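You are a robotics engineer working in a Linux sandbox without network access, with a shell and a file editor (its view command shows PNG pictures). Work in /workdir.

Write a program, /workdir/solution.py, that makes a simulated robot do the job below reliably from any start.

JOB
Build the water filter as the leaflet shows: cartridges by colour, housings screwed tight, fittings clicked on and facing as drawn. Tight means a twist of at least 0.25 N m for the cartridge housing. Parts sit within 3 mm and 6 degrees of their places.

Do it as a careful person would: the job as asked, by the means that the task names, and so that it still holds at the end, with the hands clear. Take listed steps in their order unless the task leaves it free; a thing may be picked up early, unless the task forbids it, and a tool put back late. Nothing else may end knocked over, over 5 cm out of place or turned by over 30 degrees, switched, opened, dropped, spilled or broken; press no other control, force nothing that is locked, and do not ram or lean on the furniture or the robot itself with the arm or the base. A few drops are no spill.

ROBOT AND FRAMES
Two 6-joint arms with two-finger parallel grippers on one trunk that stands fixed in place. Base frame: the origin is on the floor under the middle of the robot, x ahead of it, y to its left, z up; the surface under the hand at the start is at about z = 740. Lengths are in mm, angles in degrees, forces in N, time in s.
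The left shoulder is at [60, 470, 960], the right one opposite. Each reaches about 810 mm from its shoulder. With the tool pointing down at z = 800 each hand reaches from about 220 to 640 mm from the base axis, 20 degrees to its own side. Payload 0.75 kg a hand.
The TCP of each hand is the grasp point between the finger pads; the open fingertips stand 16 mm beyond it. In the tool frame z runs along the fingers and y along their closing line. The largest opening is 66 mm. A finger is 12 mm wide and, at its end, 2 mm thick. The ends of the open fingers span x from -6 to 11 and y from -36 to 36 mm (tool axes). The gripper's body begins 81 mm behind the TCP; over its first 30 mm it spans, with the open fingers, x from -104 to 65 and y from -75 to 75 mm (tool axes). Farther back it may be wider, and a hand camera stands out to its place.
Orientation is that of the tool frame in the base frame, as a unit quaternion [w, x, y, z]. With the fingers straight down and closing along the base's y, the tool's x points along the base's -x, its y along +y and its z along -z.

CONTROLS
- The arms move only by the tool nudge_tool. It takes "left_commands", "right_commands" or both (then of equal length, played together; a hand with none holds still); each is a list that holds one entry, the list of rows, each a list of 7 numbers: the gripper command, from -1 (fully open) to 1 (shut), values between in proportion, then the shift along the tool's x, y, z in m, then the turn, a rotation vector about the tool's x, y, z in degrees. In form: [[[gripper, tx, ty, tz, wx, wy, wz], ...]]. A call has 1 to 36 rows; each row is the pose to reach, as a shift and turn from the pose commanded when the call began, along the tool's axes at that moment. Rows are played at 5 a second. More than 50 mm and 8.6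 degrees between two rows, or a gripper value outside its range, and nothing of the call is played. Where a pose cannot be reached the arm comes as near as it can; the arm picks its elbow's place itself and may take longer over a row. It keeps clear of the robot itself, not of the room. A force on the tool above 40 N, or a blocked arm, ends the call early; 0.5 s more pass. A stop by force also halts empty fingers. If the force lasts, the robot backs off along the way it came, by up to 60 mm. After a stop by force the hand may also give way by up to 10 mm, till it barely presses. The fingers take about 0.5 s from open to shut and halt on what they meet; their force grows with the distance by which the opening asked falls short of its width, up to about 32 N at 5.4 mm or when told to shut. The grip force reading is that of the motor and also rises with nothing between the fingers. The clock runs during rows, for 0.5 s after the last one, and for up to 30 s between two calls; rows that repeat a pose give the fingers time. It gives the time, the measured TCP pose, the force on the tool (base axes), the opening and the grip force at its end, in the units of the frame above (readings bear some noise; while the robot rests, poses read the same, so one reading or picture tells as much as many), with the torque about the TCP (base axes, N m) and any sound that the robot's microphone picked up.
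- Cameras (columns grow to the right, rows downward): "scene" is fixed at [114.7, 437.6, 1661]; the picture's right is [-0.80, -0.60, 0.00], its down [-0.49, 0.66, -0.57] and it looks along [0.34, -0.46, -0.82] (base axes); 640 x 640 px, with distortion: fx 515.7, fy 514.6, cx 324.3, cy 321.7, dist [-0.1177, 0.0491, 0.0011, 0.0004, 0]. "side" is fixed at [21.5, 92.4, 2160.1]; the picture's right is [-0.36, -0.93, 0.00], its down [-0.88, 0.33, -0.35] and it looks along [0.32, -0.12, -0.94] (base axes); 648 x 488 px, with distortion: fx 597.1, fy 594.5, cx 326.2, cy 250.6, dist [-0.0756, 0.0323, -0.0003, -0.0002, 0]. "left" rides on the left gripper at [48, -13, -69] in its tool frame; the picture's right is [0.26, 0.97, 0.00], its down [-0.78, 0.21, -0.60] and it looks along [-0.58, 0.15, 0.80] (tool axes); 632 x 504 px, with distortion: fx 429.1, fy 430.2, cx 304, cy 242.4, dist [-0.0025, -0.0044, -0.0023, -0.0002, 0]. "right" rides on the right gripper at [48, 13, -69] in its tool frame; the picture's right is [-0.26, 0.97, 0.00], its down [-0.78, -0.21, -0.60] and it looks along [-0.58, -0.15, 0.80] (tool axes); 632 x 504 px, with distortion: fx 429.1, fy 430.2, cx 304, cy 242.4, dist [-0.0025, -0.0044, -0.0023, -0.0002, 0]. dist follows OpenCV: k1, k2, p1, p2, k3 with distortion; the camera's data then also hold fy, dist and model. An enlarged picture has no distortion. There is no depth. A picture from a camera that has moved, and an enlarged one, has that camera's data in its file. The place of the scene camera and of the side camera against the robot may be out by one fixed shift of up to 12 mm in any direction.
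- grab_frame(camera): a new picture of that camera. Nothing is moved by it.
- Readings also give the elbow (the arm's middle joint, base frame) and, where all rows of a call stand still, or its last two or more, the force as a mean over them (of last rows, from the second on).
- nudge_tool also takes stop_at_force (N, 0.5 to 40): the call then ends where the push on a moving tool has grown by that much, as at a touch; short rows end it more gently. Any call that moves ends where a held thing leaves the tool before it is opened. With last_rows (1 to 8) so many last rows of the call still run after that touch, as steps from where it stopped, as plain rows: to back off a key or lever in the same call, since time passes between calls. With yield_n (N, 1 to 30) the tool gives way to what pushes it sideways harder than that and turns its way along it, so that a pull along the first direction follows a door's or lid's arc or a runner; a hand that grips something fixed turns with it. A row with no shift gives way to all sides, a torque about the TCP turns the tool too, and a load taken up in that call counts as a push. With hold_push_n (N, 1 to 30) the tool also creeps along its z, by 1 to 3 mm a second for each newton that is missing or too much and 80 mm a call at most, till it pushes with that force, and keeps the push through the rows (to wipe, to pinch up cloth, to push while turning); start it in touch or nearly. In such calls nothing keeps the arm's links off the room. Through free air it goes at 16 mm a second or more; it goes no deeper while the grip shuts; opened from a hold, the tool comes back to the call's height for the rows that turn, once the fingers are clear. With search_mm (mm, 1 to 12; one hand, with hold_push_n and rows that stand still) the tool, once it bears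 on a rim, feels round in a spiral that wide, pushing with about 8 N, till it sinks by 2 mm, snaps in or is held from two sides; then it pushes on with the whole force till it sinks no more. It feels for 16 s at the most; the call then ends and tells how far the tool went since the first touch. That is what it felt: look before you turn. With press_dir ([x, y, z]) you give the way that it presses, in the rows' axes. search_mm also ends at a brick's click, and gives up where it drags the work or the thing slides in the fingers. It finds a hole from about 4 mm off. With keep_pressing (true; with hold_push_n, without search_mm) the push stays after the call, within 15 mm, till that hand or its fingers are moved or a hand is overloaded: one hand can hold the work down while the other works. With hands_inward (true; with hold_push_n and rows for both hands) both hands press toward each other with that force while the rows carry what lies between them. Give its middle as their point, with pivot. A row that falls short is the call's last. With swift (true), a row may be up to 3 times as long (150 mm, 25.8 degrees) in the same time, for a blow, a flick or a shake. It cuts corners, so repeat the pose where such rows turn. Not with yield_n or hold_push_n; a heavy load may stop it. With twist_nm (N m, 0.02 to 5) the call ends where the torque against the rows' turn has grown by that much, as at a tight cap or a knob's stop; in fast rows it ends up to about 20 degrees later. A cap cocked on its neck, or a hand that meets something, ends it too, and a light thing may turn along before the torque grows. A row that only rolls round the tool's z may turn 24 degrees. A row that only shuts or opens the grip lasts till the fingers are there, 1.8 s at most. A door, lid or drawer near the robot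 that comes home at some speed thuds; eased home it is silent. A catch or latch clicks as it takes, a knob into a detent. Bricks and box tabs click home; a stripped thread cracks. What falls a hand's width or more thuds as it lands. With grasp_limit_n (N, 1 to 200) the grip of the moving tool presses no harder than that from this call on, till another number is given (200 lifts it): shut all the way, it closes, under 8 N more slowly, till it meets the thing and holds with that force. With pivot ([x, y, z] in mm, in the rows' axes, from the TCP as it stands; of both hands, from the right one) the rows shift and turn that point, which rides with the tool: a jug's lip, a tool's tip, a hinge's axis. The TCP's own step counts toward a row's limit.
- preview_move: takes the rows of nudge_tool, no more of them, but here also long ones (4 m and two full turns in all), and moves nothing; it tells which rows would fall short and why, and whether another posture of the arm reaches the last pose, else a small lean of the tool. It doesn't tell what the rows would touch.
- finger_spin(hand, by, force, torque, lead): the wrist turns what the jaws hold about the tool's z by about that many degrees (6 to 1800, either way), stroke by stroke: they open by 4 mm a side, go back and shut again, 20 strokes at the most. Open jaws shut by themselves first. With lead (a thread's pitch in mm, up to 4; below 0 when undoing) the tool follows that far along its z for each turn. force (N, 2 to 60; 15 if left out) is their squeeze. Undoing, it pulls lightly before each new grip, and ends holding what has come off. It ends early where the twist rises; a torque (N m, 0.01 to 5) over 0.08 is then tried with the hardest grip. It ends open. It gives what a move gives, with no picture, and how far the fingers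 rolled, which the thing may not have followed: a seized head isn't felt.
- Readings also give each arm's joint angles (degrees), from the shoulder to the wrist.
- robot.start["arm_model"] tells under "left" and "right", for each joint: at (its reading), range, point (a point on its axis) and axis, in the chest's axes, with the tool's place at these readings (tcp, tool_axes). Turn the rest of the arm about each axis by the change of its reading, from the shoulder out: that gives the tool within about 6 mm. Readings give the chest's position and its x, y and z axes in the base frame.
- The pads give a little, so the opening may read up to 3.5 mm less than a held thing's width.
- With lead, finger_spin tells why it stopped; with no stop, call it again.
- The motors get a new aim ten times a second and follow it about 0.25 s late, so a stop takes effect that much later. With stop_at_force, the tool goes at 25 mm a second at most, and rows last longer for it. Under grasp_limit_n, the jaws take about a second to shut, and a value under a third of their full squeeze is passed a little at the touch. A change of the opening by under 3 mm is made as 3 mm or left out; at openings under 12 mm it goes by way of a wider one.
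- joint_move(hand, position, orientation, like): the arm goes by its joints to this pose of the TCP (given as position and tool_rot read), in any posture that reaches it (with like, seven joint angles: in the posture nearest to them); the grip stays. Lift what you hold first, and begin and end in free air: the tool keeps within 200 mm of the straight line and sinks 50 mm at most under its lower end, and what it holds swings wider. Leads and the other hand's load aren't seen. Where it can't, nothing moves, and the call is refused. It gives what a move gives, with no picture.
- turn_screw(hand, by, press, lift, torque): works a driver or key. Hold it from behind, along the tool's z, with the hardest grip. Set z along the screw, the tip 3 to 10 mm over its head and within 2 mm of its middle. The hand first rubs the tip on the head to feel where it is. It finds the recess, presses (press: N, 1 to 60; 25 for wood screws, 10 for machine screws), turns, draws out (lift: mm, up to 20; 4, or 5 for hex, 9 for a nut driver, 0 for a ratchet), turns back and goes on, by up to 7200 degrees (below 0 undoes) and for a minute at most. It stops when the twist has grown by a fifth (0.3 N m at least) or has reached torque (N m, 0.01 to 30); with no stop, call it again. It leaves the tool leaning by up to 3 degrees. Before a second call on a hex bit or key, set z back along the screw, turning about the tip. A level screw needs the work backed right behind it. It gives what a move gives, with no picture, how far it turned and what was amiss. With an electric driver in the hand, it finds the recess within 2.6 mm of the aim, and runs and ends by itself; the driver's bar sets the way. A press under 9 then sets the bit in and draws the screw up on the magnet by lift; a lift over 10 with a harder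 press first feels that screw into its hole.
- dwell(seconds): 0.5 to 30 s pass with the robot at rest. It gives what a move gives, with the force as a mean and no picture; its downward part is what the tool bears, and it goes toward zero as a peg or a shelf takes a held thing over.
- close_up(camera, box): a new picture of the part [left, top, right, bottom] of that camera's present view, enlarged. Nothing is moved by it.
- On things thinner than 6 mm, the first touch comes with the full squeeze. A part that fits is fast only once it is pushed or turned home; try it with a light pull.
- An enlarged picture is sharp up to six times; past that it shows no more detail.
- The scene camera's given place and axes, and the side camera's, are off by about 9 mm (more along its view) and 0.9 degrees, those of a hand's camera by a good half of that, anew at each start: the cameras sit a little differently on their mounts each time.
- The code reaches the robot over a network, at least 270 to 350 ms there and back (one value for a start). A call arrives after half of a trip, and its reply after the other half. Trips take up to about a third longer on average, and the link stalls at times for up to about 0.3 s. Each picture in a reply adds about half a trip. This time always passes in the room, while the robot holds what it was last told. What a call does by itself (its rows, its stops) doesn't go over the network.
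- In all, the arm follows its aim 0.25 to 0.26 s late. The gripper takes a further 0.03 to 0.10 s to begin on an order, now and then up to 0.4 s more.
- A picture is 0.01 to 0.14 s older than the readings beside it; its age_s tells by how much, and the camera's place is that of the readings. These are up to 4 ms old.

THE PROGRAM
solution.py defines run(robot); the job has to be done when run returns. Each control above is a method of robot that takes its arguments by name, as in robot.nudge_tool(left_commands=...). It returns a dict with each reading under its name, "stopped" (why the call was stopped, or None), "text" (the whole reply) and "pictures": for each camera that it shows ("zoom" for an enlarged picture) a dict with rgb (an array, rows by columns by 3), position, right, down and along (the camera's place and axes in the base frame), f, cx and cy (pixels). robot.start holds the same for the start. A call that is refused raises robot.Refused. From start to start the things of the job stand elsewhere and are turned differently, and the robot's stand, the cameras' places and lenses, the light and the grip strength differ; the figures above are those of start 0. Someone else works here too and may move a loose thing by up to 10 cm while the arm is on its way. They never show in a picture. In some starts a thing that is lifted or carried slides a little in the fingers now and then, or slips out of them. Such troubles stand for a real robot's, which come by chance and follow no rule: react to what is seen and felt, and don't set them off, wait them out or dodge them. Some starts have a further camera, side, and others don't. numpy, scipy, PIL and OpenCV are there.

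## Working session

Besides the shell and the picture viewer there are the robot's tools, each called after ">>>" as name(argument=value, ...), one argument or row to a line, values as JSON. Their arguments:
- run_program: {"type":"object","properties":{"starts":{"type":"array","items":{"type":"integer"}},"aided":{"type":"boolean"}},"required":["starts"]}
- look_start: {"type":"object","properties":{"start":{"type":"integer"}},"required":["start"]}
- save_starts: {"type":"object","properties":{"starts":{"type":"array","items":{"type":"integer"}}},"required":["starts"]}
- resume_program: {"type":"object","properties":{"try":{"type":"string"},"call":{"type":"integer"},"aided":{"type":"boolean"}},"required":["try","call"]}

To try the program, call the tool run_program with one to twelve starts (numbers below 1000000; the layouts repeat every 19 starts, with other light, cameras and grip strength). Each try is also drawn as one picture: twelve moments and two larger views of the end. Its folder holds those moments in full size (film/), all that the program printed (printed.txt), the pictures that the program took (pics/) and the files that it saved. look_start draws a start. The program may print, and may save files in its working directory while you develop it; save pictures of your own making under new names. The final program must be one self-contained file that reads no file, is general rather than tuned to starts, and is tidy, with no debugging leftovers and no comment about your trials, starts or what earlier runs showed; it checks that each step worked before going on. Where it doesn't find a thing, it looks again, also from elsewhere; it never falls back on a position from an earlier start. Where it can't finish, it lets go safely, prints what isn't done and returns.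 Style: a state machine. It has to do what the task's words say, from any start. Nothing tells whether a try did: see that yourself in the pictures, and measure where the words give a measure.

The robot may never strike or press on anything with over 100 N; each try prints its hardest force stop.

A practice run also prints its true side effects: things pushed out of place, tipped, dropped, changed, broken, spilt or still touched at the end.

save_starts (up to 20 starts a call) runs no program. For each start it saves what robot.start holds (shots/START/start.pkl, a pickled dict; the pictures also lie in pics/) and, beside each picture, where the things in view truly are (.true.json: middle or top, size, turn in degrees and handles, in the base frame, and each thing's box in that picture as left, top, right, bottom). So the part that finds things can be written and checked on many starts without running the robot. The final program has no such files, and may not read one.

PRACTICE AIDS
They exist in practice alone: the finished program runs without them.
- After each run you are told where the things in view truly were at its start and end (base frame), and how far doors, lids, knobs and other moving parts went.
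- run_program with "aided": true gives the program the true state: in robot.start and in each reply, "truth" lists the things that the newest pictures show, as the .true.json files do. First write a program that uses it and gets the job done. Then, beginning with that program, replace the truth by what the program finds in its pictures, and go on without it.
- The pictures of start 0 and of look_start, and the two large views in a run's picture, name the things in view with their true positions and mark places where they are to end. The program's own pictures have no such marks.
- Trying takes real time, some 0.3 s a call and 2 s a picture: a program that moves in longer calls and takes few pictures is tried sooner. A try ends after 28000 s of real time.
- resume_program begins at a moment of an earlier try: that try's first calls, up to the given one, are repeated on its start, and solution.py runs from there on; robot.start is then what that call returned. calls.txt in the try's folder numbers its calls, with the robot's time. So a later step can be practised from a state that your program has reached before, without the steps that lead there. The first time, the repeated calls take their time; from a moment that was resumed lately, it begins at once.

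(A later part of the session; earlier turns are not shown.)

```bash
cd /workdir && wc -l src/*.py dev/*.py dev/*.sh && cat dev/build.sh && cat dev/cfg.json
```

```text
   166 src/a_geometry.py
   236 src/b_shapes.py
   158 src/c_parts.py
   164 src/d_vision.py
   173 src/e_search.py
   196 src/f_arm.py
    92 src/g_calibration.py
   159 src/h_world.py
   224 src/i_planner.py
   334 src/j_skills.py
   272 src/k_job.py
    29 dev/cal1.py
    29 dev/col.py
    16 dev/core.py
    26 dev/data.py
    23 dev/e1.py
    20 dev/e2.py
    20 dev/e3.py
    40 dev/e4.py
    15 dev/e5.py
    29 dev/e6.py
    14 dev/e7.py
    18 dev/e8.py
    36 dev/errfit.py
    10 dev/errs.py
    67 dev/fitbase.py
    50 dev/fitparts.py
    14 dev/fr.py
    45 dev/fr2.py
   149 dev/h.py
    49 dev/kin0.py
  1029 dev/last_solution.py
    26 dev/lk.py
    16 dev/mont.py
    10 dev/ortho.py
     3 dev/sub.py
    27 dev/surv.py
     8 dev/t.py
    17 dev/t2.py
     9 dev/t3.py
    36 dev/t4.py
    78 dev/vis0.py
   121 dev/x0.py
    19 dev/x1.py
     9 dev/x2.py
     3 dev/build.sh
     3 dev/lg.sh
     4 dev/par.sh
  4291 total
#!/bin/bash
# build.sh            -> final solution.py ; build.sh FILE.. -> sources + dev files
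cd /workdir; cat src/*.py "$@" > solution.py; python3 -m py_compile solution.py && wc -l solution.py
{"kinds":["strainer","gauge","elbow","collar","cap","faucet"],"mishaps":3,"probe":1,"32":{"kinds":["sediment","carbon","resin","plug","housing"]},"46":{"kinds":["sediment","carbon","resin","plug","housing"]}}
```

```bash
cd /workdir && cat src/k_job.py
```

```text
# ---------------------------------------------------------------- the job

class Seat:
    """Where a kind of thing belongs on the base. It is let go so far above that; from there, it is clear
    of its host at travel and fits it closely below entry."""

    def __init__(self, step, kind, place, height, travel, above=0.0, entry=None):
        self.step, self.kind, self.travel, self.above = step, kind, travel, above
        self.entry = travel if entry is None else entry
        self.local = pose([*place, height])
        self.thing = None

    def pose(self, base):
        return base @ self.local

    def goal(self, base):
        return Places([equivalents(self.kind, shifted(self.pose(base), Z * self.above))], self.travel)


def leaflet(base):
    """The seats in the order of the leaflet's steps; within a step, the farthest first."""
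    stations = [(x, 0) for x in STATIONS.values()]
    seats = [*(Seat(2, "seal", place, DECK, 0, 19) for place in stations),
             *(Seat(3, name, (x, 0), DECK + 14.6, 16.2) for name, x in STATIONS.items()),
             *(Seat(4, "plug", place, DECK + 89.6, 9.8) for place in stations),
             *(Seat(5, "housing", place, DECK + 4.5, 99, 6, 4.1) for place in stations),
             Seat(6, "strainer", INLET, DECK + 1.5, 13.3),
             Seat(7, "gauge", GAUGE_PIN, DECK, 15.8), Seat(7, "elbow", INLET, DECK, 23.4),
             Seat(8, "collar", CAP_PIN, DECK, 23.8), Seat(8, "collar", TAP_PIN, DECK, 23.8),
             Seat(9, "cap", CAP_PIN, DECK + 9, 14.8), Seat(9, "faucet", TAP_PIN, DECK + 9, 14.8)]
    return sorted(seats, key=lambda seat: (seat.step, -norm(seat.pose(base)[:3, 3] - list(SHOULDER.values())).min()))


PUSHES = {"plug": (5,), **dict.fromkeys(("gauge", "elbow", "cap", "faucet"), (12, 17, 22, 27))}
CLICKING = set(PUSHES) - {"plug"}
TALL = {*STATIONS, "plug", "housing", "gauge", "faucet"}
PATIENCE = 10


class Job:
    """The state machine: each state is a method that returns the next one."""

    def __init__(self, robot):
        self.worker = Worker(robot)
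        self.world = self.worker.world
        self.seats = []
        self.seat = self.goal = self.thing = self.transfer = self.target = None
        self.last_place = np.array([450, 0, TABLE])
        self.mishaps = self.searches = self.presses = 0

    def run(self):
        state = self.survey
        while state:
            try:
                state = state()
            except Mishap as mishap:
                print(f"Setback: {mishap}.")
                self.mishaps += 1
                state = self.recover if self.mishaps < PATIENCE + 3 else None
        self.report()

    def report(self):
        undone = [f"step {seat.step}: {seat.kind}" for seat in self.seats if not seat.thing]
        if not self.seats:
            print("Not done: the base was not found, so nothing is built.")
        else:
            print("Not done: " + ", ".join(undone) + "." if undone else "The water filter is built.")

    # Finding things

    def survey(self):
        """Finds the base, learns the errors of the arms from it, and finds all other things."""
        worker, world = self.worker, self.world
        for arm in worker.arms:
            arm.follow([PARK])
        views = []
        for arm in worker.arms:
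            worker.use(arm)
            views += worker.look_from(SURVEY)
        world.base.pose = spot_base(views)
        if world.base.pose is None:
            raise Mishap("the base is not seen")
        for arm in worker.arms[::-1]:
            worker.use(arm)
            place = world.base.pose[:3, 3]
            views += worker.look_round(place + unit(SHOULDER[arm.hand] - place) * [50, 50, 0] + Z * DECK, 8)
        base, _ = calibrate(worker.rig.arms, views, world.base.pose)
        world.move_base(base)
        world.find(views)
        self.seats = leaflet(world.base.pose)
        return self.choose

    def search(self):
        """Looks round the place of the last work; the next time, over the whole table too."""
        worker, world = self.worker, self.world
        self.searches += 1
        views = worker.look_round(self.last_place, 4)
        if self.searches > 1:
            for arm in sorted(worker.arms, key=lambda arm: arm is not worker.arm):
                worker.use(arm)
                views += worker.look_round(world.base.centre, 3) + worker.look_from(SURVEY)
        world.review(views)
        world.find(views, True, 0.48 if self.searches > 1 else 0.62)
        if self.searches > 1 and any(thing.pose is None for thing in world.of(self.seat.kind)):
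            raise Mishap(f"the {self.seat.kind} is not found")
        return self.choose

    # Choosing the next move

    @property
    def waiting(self):
        return [seat for seat in self.seats if not seat.thing]

    def choose(self):
        """Takes the next seat of the leaflet and plans the next move for it."""
        world = self.world
        if not self.waiting or self.mishaps >= PATIENCE:
            return self.finish
        self.seat = self.waiting[0]
        self.goal = self.seat.goal(world.base.pose)
        things = [thing for thing in world.of(self.seat.kind) if not thing.seat]
        if any(thing.pose is None for thing in things):
            return self.search
        things = [thing for thing in things if norm(thing.pose[:2, 3] - self.goal.poses[0, 0, :2, 3]) < 35] or things
        bare = [thing for thing in things if not world.covers(thing)]
        options = self.rescues() or self.moves(bare) or self.clearings(things) or self.moves(things)
        if not options:
            things[0].pose = None
            raise Mishap(f"there is no way to move the {self.seat.kind}")
        self.thing, self.transfer = min(options, key=lambda option: option[1].cost)
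        return self.pick

    def moves(self, things):
        plans = [(thing, plan(self.worker.arms, self.world, thing, self.goal, Terrain(self.world, thing))) for thing in things]
        return [(thing, transfer) for thing, transfer in plans if transfer]

    def put_aside(self, thing, away_from=None):
        """The move, if any, that brings a thing to where it can wait for its turn."""
        world, base, waiting = self.world, self.world.base.pose, self.waiting
        turn = [seat.kind for seat in waiting].index(thing.kind)
        ahead = Terrain(world, thing, more=[(SHAPES[seat.kind], seat.pose(base)) for seat in waiting[:turn]])
        transfer = plan(self.worker.arms, world, thing, waiting[turn].goal(base), Terrain(world, thing), ahead, away_from)
        return [(thing, transfer)] if transfer else []

    def rescues(self):
        """The move of a thing behind the base that the next part would shut off."""
        world, seat = self.world, self.seat
        if seat.kind in TALL:
            terrains = [Terrain(world, *world.loose(), more=more)
                        for more in ((), [(SHAPES[seat.kind], seat.pose(world.base.pose))])]
            for thing in world.loose():
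                if thing.centre[0] > world.base.pose[0, 3] and any(later.kind == thing.kind for later in self.waiting[1:]):
                    now, then = (pick_cost(self.worker.arms, thing, terrain).min() for terrain in terrains)
                    if then > now + 1.5 and (options := self.put_aside((world.covers(thing) or [thing])[0])):
                        return options
        return []

    def clearings(self, things):
        """The move of a loose thing that is in the way of those wanted."""
        world = self.world
        for thing in things:
            near = sorted(world.loose(thing), key=lambda other: norm(other.centre - thing.centre))[:3]
            for other in world.covers(thing) or near:
                if plan(self.worker.arms, world, thing, self.goal, Terrain(world, thing, other)):
                    if options := self.put_aside(other, thing.centre):
                        return options
        return []

    # Moving a thing

    def pick(self):
        self.last_place, self.target = self.thing.centre, None
        return self.carry if self.worker.pick(self.thing, self.transfer) else self.choose

    def carry(self):
        self.target = self.worker.carry(self.transfer)
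        self.last_place = self.target[:3, 3]
        return self.mount if self.transfer.places is self.goal else self.set_down

    def set_down(self):
        worker, places = self.worker, self.transfer.places
        if places.host:
            worker.insert(places.host, inverse(places.host.pose) @ self.target, places.travel, places.travel)
        else:
            worker.set_down(self.target)
        worker.let_go(self.transfer.opening)
        self.thing.travel = places.travel
        worker.observe(self.thing, self.target)
        return self.choose

    def mount(self):
        worker, seat, base = self.worker, self.seat, self.world.base
        local = inverse(base.pose) @ self.target
        self.presses = 0
        if seat.kind == "seal":
            worker.poise_seal(local)
        else:
            target = worker.insert(base, local, seat.travel, seat.entry)
            if seat.kind in CLICKING:
                target = worker.line_up(base, local)
            worker.push_home(target, PUSHES.get(seat.kind, ()))
            if seat.kind in CLICKING and not worker.arm.heard:
                raise Mishap(f"the {seat.kind} does not click")
        return self.release

    def release(self):
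        if self.seat.kind != "seal":
            self.worker.arm.relax()
        self.worker.let_go(self.transfer.opening)
        return self.tighten if self.seat.kind == "housing" else self.check

    def tighten(self):
        self.worker.screw(self.thing)
        return self.check

    def press(self):
        self.presses += 1
        self.worker.press_seal(self.seat.pose(self.world.base.pose), (self.target @ self.worker.hold)[:3, :3])
        return self.check

    def check(self):
        """Looks whether the part sits in its place."""
        worker, world, thing, seat = self.worker, self.world, self.thing, self.seat
        view = worker.arm.look()
        released, thing.pose = thing.pose, seat.pose(world.base.pose)
        wanted = seat.pose(worker.regard_host(view, world.base))
        others = world.others(thing)
        fit = fit_pose([view], thing.shape, wanted, SEATED, others)
        if fit.quality < 0.75:
            askew = [moved(wanted, np.r_[0, 0, 7, tilt * 15], wanted[:3, 3]) for tilt in round_z(*range(0, 360, 45))]
            other = best(fit_pose([view], thing.shape, T, HELD / 4, others) for T in (released, *askew))
            fit = other if other.quality > fit.quality + 0.15 else fit
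        miss = difference(wanted, fit.pose)
        turn = angle(wanted[:3, 2], fit.pose[:3, 2]) if thing.kind in ROUND else norm(miss[3:])
        if (fit.quality > 0.45 and norm(miss[:3]) < 2.4 and turn < 5) or worker.arm.heard:
            thing.seat, seat.thing = seat, thing
            self.mishaps = self.searches = 0
            return self.choose
        thing.pose, thing.travel = (fit.pose if fit.quality > 0.45 else None), seat.travel
        if thing.kind == "seal" and thing.pose is not None and self.presses < 3:
            return self.press
        raise Mishap(f"the {thing.kind} does not sit right")

    # Ending a move that went wrong, and the job

    def recover(self):
        """Frees the hand; a load that it still has is put down on the table."""
        worker, transfer = self.worker, self.transfer
        worker.arm.relax()
        if worker.load and worker.arm.width < 0.6 * transfer.width:
            self.last_place, worker.load = np.r_[worker.load_pose[:2, 3], TABLE], None
        if worker.load and worker.arm.heard:
            return self.release
        if worker.load and self.mishaps <= PATIENCE:
            if self.target is not None:
                rise = transfer.places.travel + 25 - worker.height_over(self.target)
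                worker.arm.glide(shifted(worker.arm.tool, Z * np.clip(rise, 0, 125)))
            self.target = None
            if option := refuge(worker.arm, self.world, worker.load, worker.hold, transfer.width, transfer.opening):
                self.transfer = option
                return self.carry
        worker.back_off()
        return self.choose if self.seats else self.survey if self.mishaps < 3 else self.finish

    def finish(self):
        self.worker.travel(PARK)


def run(robot):
    Job(robot).run()
```

```bash
cd /workdir && cat src/j_skills.py
```

```text
# ---------------------------------------------------------------- skills

PARK = np.array([0, -25, 105, 0, 90, 0.0])
SURVEY = np.array([[19, 21, 72, -46, 95, -109], [7, 24, 59, -23, 102, -57], [-2, 4, 84, -11, 113, -24],
                   [-14, 9, 81, 27, 89, 102], [11, 17, 74, 27, 57, 95], [19, -11, 113, 45, 53, 82],
                   [42, 20, 66, 24, 99, 53], [20, 6, 88, 27, 103, 10]], float)
HELD = np.array([0.2] * 3 + [0.1] * 3)
SEATED = np.array([0.3] * 3 + [0.5, 0.5, 0.1])
FIXED = np.array([0.4, 0.4, 1, 8, 8, 4])
PECKS = np.vstack([np.zeros((4, 3)), round_z(0, 120, 240, 60, 180, 300) * 1.5])
SQUEEZE = {"seal": 10.0}
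TIGHT = 0.5


def ascent(hand, q, level):
    """Joint readings on the way straight up to a level, the wrist kept as it is."""
    path = [q]
    while (rise := level - forward(hand, path[-1])[2, 3]) > 3 and len(path) < 20:
        J = jacobian(hand, path[-1])[:3, :3]
        step = np.linalg.solve(J.T @ J + 0.01 * np.eye(3), J[2] * min(rise, 25))
        path.append(np.r_[np.clip(path[-1][:3] + step, *JOINT_RANGE[:3].T), q[3:]])
    return path


def best(fits):
    return max(fits, key=lambda fit: fit.quality)


class Worker:
    """What the robot does with one arm at a time, while the other is parked."""

    def __init__(self, robot):
        self.rig, self.world = Rig(robot), World()
        self.arms = list(self.rig.arms.values())
        self.load = self.hold = self.gripped = None

    # Getting about

    def use(self, arm):
        if arm is not self.arm:
            self.travel(PARK)
            self.arm = arm

    def travel(self, goal):
        """Goes to joint readings: up, across at the lowest level that is clear, and down."""
        arm, hand = self.arm, self.arm.hand
        if joint_margin(goal) < -4:
            raise Mishap("a pose is out of reach")
        cloud = hand_cloud(hand, round(arm.width))[0]
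        if self.load:
            cloud = np.vstack([cloud, apply(inverse(self.hold), self.load.shape.cloud)])
        terrain, routes = Terrain(self.world), []
        for level in np.arange(TABLE + 40, TABLE + 400, 25):
            up, down = ascent(hand, arm.q, level), ascent(hand, goal, level)
            across = np.linspace(up[-1], down[-1], int(stride(hand, up[-1], down[-1], 15)) + 2)
            gap = min(terrain.gap(apply(arm.tool_at(across), cloud), 3).min(), forearm_gap(hand, across, terrain).min())
            routes.append((gap - 0.01 * level, up[1:] + down[::-1]))
            if gap > 25:
                break
        arm.follow(max(routes, key=lambda route: route[0])[1])

    def look_from(self, postures):
        views = []
        for q in postures:
            self.travel(q)
            views.append(self.arm.look())
        return views

    def look_round(self, point, count):
        """Pictures of a place from as different sides as the arm can get to."""
        arm, terrain = self.arm, Terrain(self.world)
        q = viewpoints(arm, point, [250, 320], [10, 25, 40, 52])
        tools = arm.tool_at(q)
        q = q[(tools[:, 2, 3] > TABLE + 165) & (tools[:, 0, 3] < 600) & (q[:, 2] < 138) & (q[:, 4] > 20)
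              & (abs(q[:, 3]) < 100) & (abs(q[:, 5]) < 130)]
        q = q[terrain.gap(apply(arm.tool_at(q), arm.shape.cloud[::5]), 3).min(1, initial=99) > 25]
        chosen, tour = [], [arm.q]
        for _ in range(min(count, len(q))):
            apart = np.min([norm((q - other) * [2, 2, 1.5, 1, 1, 0.6]) for other in chosen or tour], 0)
            chosen.append(q[apart.argmax() if chosen else apart.argmin()])
        while chosen:
            tour.append(chosen.pop(np.argmin([abs(other - tour[-1]).max() for other in chosen])))
        return self.look_from(tour[1:])

    # Looking closely

    def observe(self, thing, expected):
        """The pose of a loose thing that should rest before the hand's camera."""
        views, others, kind = [self.arm.look()], self.world.others(thing), thing.kind
        fit = judge(views, kind, expected, others)
        if fit.quality < 0.7:
            floor = np.r_[apply(expected, thing.shape.centre)[:2], apply(expected, thing.shape.cloud)[:, 2].min()]
            starts = [(expected, range(-30, 31, 6))] + [(shifted(rest, floor), range(0, 360, 10)) for rest in RESTS[kind]]
            other = best(judge(views, kind, T, others, 25, (0,) if kind in ROUND and abs(T[2, 2]) > 0.99 else turns)
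                         for T, turns in starts)
            fit = other if other.quality > fit.quality + 0.08 else fit
        thing.pose = fit.pose if fit.quality > 0.45 else None
        if thing.pose is None:
            raise Mishap(f"the {kind} is not where it was")
        return fit.pose

    def regard_load(self, view):
        """Finds how the load sits in the fingers: as it was gripped, unless it has clearly slid."""
        shape, tool, others = self.load.shape, self.arm.tool, self.world.others()
        fit = fit_pose([view], shape, self.load_pose, HELD, others, anchor=tool @ inverse(self.gripped))
        if fit.quality < 0.7:
            slips = [moved(np.eye(4), np.array([x, 0, z, 0, turn, 0.0]), TIP / 2)
                     for x, z, turn in product((-5, 0, 5), (-4, 0, 4), (-15, 0, 15))]
            slid = best(fit_pose([view], shape, tool @ slip @ inverse(self.hold), HELD, others) for slip in slips)
            if slid.quality > fit.quality + 0.15:
                fit, self.gripped = slid, inverse(slid.pose) @ tool
        if fit.quality > 0.4:
            self.hold = inverse(fit.pose) @ tool
        elif fit.seen > 0.4:
            raise Mishap(f"the {self.load.kind} is not seen in the fingers")

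    def regard_host(self, view, host):
        """The pose, as this view has it, of the base or of another thing that takes a part."""
        others = self.world.others(host) + ([(self.load.shape, self.load_pose)] if self.load else [])
        fit = fit_pose([view], host.shape, host.pose, FIXED, others, reach=5)
        if fit.quality < 0.55 and fit.seen < 0.15:
            return host.pose
        if fit.quality < 0.55:
            starts = search([view], host.shape, host.pose, 25, range(-6, 7, 2), others)
            pushed = best(fit_pose([view], host.shape, T, FIXED / 4, others) for _, T in starts)
            fit = pushed if pushed.quality > fit.quality + 0.15 else fit
        if fit.quality < 0.35:
            raise Mishap(f"the {host.kind} is not where it was")
        if host is self.world.base and norm(apply(fit.pose, host.shape.cloud) - apply(host.pose, host.shape.cloud)).max() > 2.5:
            self.world.move_base(fit.pose)
        return fit.pose

    def line_up(self, host, local):
        """Looks at the load and at its host; returns the pose that the load is to get."""
        view = self.arm.look()
        self.regard_load(view)
        return self.regard_host(view, host) @ local

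    # Handling

    @property
    def load_pose(self):
        return self.arm.tool @ inverse(self.hold)

    def height_over(self, target):
        return self.load_pose[2, 3] - target[2, 3]

    def bring(self, target, shift, within=(1.5, 2)):
        self.arm.settle(shifted(target, shift) @ self.hold, inverse(self.hold)[:3, 3], within)

    def lower(self, target, height, force=0.0):
        self.arm.glide(shifted(target, Z * height) @ self.hold, free=False, push=-Z * force)

    def pick(self, thing, transfer):
        self.use(transfer.arm)
        arm = self.arm
        arm.heard = 0
        arm.jaws(transfer.opening)
        self.travel(arm.joints(transfer.source @ transfer.hold @ pose(-Z * BACK)))
        source = self.observe(thing, transfer.source)
        change = difference(transfer.source, source, thing.shape.centre)
        if norm(change[:3]) > 7 or norm(change[3:]) > 9:
            return False
        tool = source @ transfer.hold
        arm.settle(tool @ pose(-Z * BACK / 2), within=(2.5, 4), way=tool[:3, 2])
        arm.settle(tool, within=(1.6, 1.2), way=tool[:3, 2])
        arm.jaws(0, SQUEEZE.get(thing.kind, 200.0), 6)
        if not -4.5 < arm.width - transfer.width < 3:
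            self.let_go(transfer.opening)
            raise Mishap(f"the fingers missed the {thing.kind}")
        offset = inverse(transfer.hold) @ inverse(source) @ arm.tool
        self.hold = self.gripped = transfer.hold @ pose(-Y * offset[1, 3]) @ offset
        self.load, thing.pose = thing, None
        arm.glide(shifted(arm.tool, Z * (thing.travel + 25)))
        thing.travel = 0.0
        self.regard_load(arm.look())
        return True

    def let_go(self, opening):
        arm = self.arm
        if self.load:
            self.load.pose, self.load = self.load_pose, None
        arm.jaws(opening, rows=4)
        arm.glide(arm.tool @ pose(-Z * BACK))

    def back_off(self):
        """Lets go of whatever is between the fingers; a load that hangs in the air is lowered first."""
        arm = self.arm
        if self.load:
            drop = Terrain(self.world).gap(apply(self.load_pose, self.load.shape.cloud), 0).min()
            arm.glide(shifted(arm.tool, -Z * max(drop - 3, 0)), free=False)
        if self.load or arm.tool[2, 3] < TABLE + 160:
            lost = self.load
            self.let_go(min(arm.width + 12, OPEN))
            if lost:
                lost.pose = None

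    def carry(self, transfer):
        """Brings the load over its place; returns the pose chosen there."""
        terrain = Terrain(self.world, transfer.places.host)
        places = Places([transfer.poses], transfer.places.travel)
        holds = np.array([self.hold, transfer.hold])
        actual, planned = places.costs(self.arm, holds, np.full(2, transfer.opening), terrain)[0].T
        tools = transfer.poses @ self.hold
        cost = np.minimum(actual, planned + 2 + posture_cost(self.arm, tools)
                          + posture_cost(self.arm, shifted(tools, Z * (places.travel + 25))))
        if cost.min() == np.inf:
            raise Mishap(f"the {self.load.kind} sits badly in the fingers")
        target = transfer.poses[cost.argmin()]
        self.travel(self.arm.joints(shifted(target, Z * (places.travel + 25)) @ self.hold))
        return target

    def set_down(self, target):
        self.regard_load(self.arm.look())
        self.bring(target, Z * 6, (3, 3))
        self.lower(target, -3)
        self.arm.relax()

    def sink(self, target):
        """Lowers the load bit by bit till it rests on something; returns its height over the target."""
        height = self.height_over(target)
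        while height > -2 and self.height_over(target) < height + 3.2:
            height = max(height - 5.5, -2)
            self.lower(target, height)
        return self.height_over(target)

    def insert(self, host, local, travel, entry):
        """Lowers the load onto or into its host; it is clear of it at travel, and fits closely below entry."""
        target = self.line_up(host, local)
        for height in sorted({travel, entry}, reverse=True):
            self.bring(target, Z * (height + 6))
            target = self.line_up(host, local)
        for peck in PECKS:
            self.bring(target, peck + Z * (entry + 3.5), (1.8, 1.8))
            height = self.sink(shifted(target, peck))
            if height < min(4, 0.55 * entry):
                return target
            self.arm.glide(shifted(target, Z * (entry + 7)) @ self.hold)
            self.gripped = self.hold
            target = self.line_up(host, local)
        raise Mishap(f"the {self.load.kind} does not go on")

    def push_home(self, target, forces):
        """Pushes with one force after the other till the load clicks."""
        target = pose(np.r_[self.load_pose[:2, 3], target[2, 3]], target[:3, :3])
        for force in forces:
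            if not self.arm.heard:
                self.lower(target, -3, force)

    def poise_seal(self, local):
        """Holds the seal level over its boss, the inner fingertip just clear of the boss's top."""
        base = self.world.base
        self.bring(self.line_up(base, local), Z * 16)
        target = self.line_up(base, local)
        lowest = apply(target @ self.hold, fingers_shape(6).cloud)[:, 2].min()
        self.arm.settle(shifted(target, Z * (TABLE + DECK + 15.6 - lowest)) @ self.hold, inverse(self.hold)[:3, 3],
                        (0.8, 1.8), tries=8)

    def press_seal(self, place, R):
        """Comes down with a finger on each side of the boss and presses the seal onto the deck."""
        arm = self.arm
        arm.jaws(48)
        tool = pose(place[:3, 3] - R @ TIP, R)
        arm.settle(shifted(tool, Z * 36), within=(3, 4))
        arm.settle(shifted(tool, Z * 25), within=(1.5, 3))
        arm.glide(shifted(tool, Z * 5), free=False)
        arm.glide(arm.tool @ pose(-Z * BACK))

    def best_stroke(self, housing):
        """The arm and the tool poses of a long and easy clockwise stroke on a housing's cap."""
        holds = grasps("housing")[0] @ pose(X * TIP[0])
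        holds = holds[(holds[:, 2, 3] > 90) & (holds[:, 2, 2] < -0.6)]
        poses = equivalents("housing", housing.pose)[::-1]
        terrain, options = Terrain(self.world, housing), []
        for arm, count in product(self.arms, (19, 13, 10, 7, 5)):
            windows = (np.arange(len(poses))[:, None] + np.arange(count)) % len(poses)
            cost = Places([poses]).costs(arm, holds, np.full(len(holds), OPEN), terrain)[0][windows].max(1)
            q = arm.joints(poses[:, None] @ holds)[windows]
            cost[~(abs(np.diff(q, axis=1)).max((1, 3)) < 25)] = np.inf
            start, hold = np.unravel_index(cost.argmin(), cost.shape)
            options.append((cost.min() + 25 / count + 0.5 * (arm is not self.arm), arm, poses[windows[start]] @ holds[hold]))
        cost, arm, tools = min(options, key=lambda option: option[0])
        if cost == np.inf:
            raise Mishap("no arm can turn the housing")
        return arm, inverse(housing.pose) @ tools

    def twist(self):
        return abs(self.arm.torque @ self.arm.tool[:3, 2])

    def screw(self, housing):
        """Turns a housing stroke by stroke till it is tight."""
        arm, stroke = self.best_stroke(housing)
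        self.use(arm)
        arm.jaws(OPEN)
        self.travel(arm.joints(housing.pose @ stroke[0] @ pose(-Z * BACK)))
        place = levelled(self.observe(housing, housing.pose), housing.pose[2, 3])
        arm.settle(place @ stroke[0] @ pose(-Z * BACK / 2), within=(1.5, 3))
        turned_so_far = 0
        while turned_so_far < 1300:
            tools = shifted(place, -Z * min(turned_so_far / 120, 6)) @ stroke
            arm.settle(tools[0], within=(0.9, 2))
            arm.jaws(0, rows=5)
            if abs(arm.width - 55) > 4:
                break
            tight = self.turn(tools)
            done = int(norm(rot_vector(inverse(tools) @ arm.tool)).argmin())
            turned_so_far += max(done, 3) * 10
            if tight:
                return self.let_go(OPEN)
            arm.jaws(OPEN)
            arm.follow(arm.joints(tools[done::-1]))
        self.let_go(OPEN)
        raise Mishap("the housing does not get tight")

    def turn(self, tools):
        """One stroke, pressing down; tells whether the thread has come tight."""
        arm = self.arm
        halves = [moved(a, difference(a, b) * share, a[:3, 3]) for a, b in zip(tools, tools[1:]) for share in (0.5, 1)]
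        try:
            arm.follow(arm.joints(np.array(halves[:-3])), push=-Z * 8, twist_nm=0.3)
            if self.twist() < 0.25:
                return False
        except Mishap:
            pass
        here = arm.tool
        axis = tools[:, :3, 3].mean(0)
        for degrees in (4, 7, 10, 13, 16):
            arm.glide(moved(here, np.r_[0, 0, 0, 0, 0, -degrees], axis), push=-Z * 8)
            if self.twist() > TIGHT:
                return True
        return False
```

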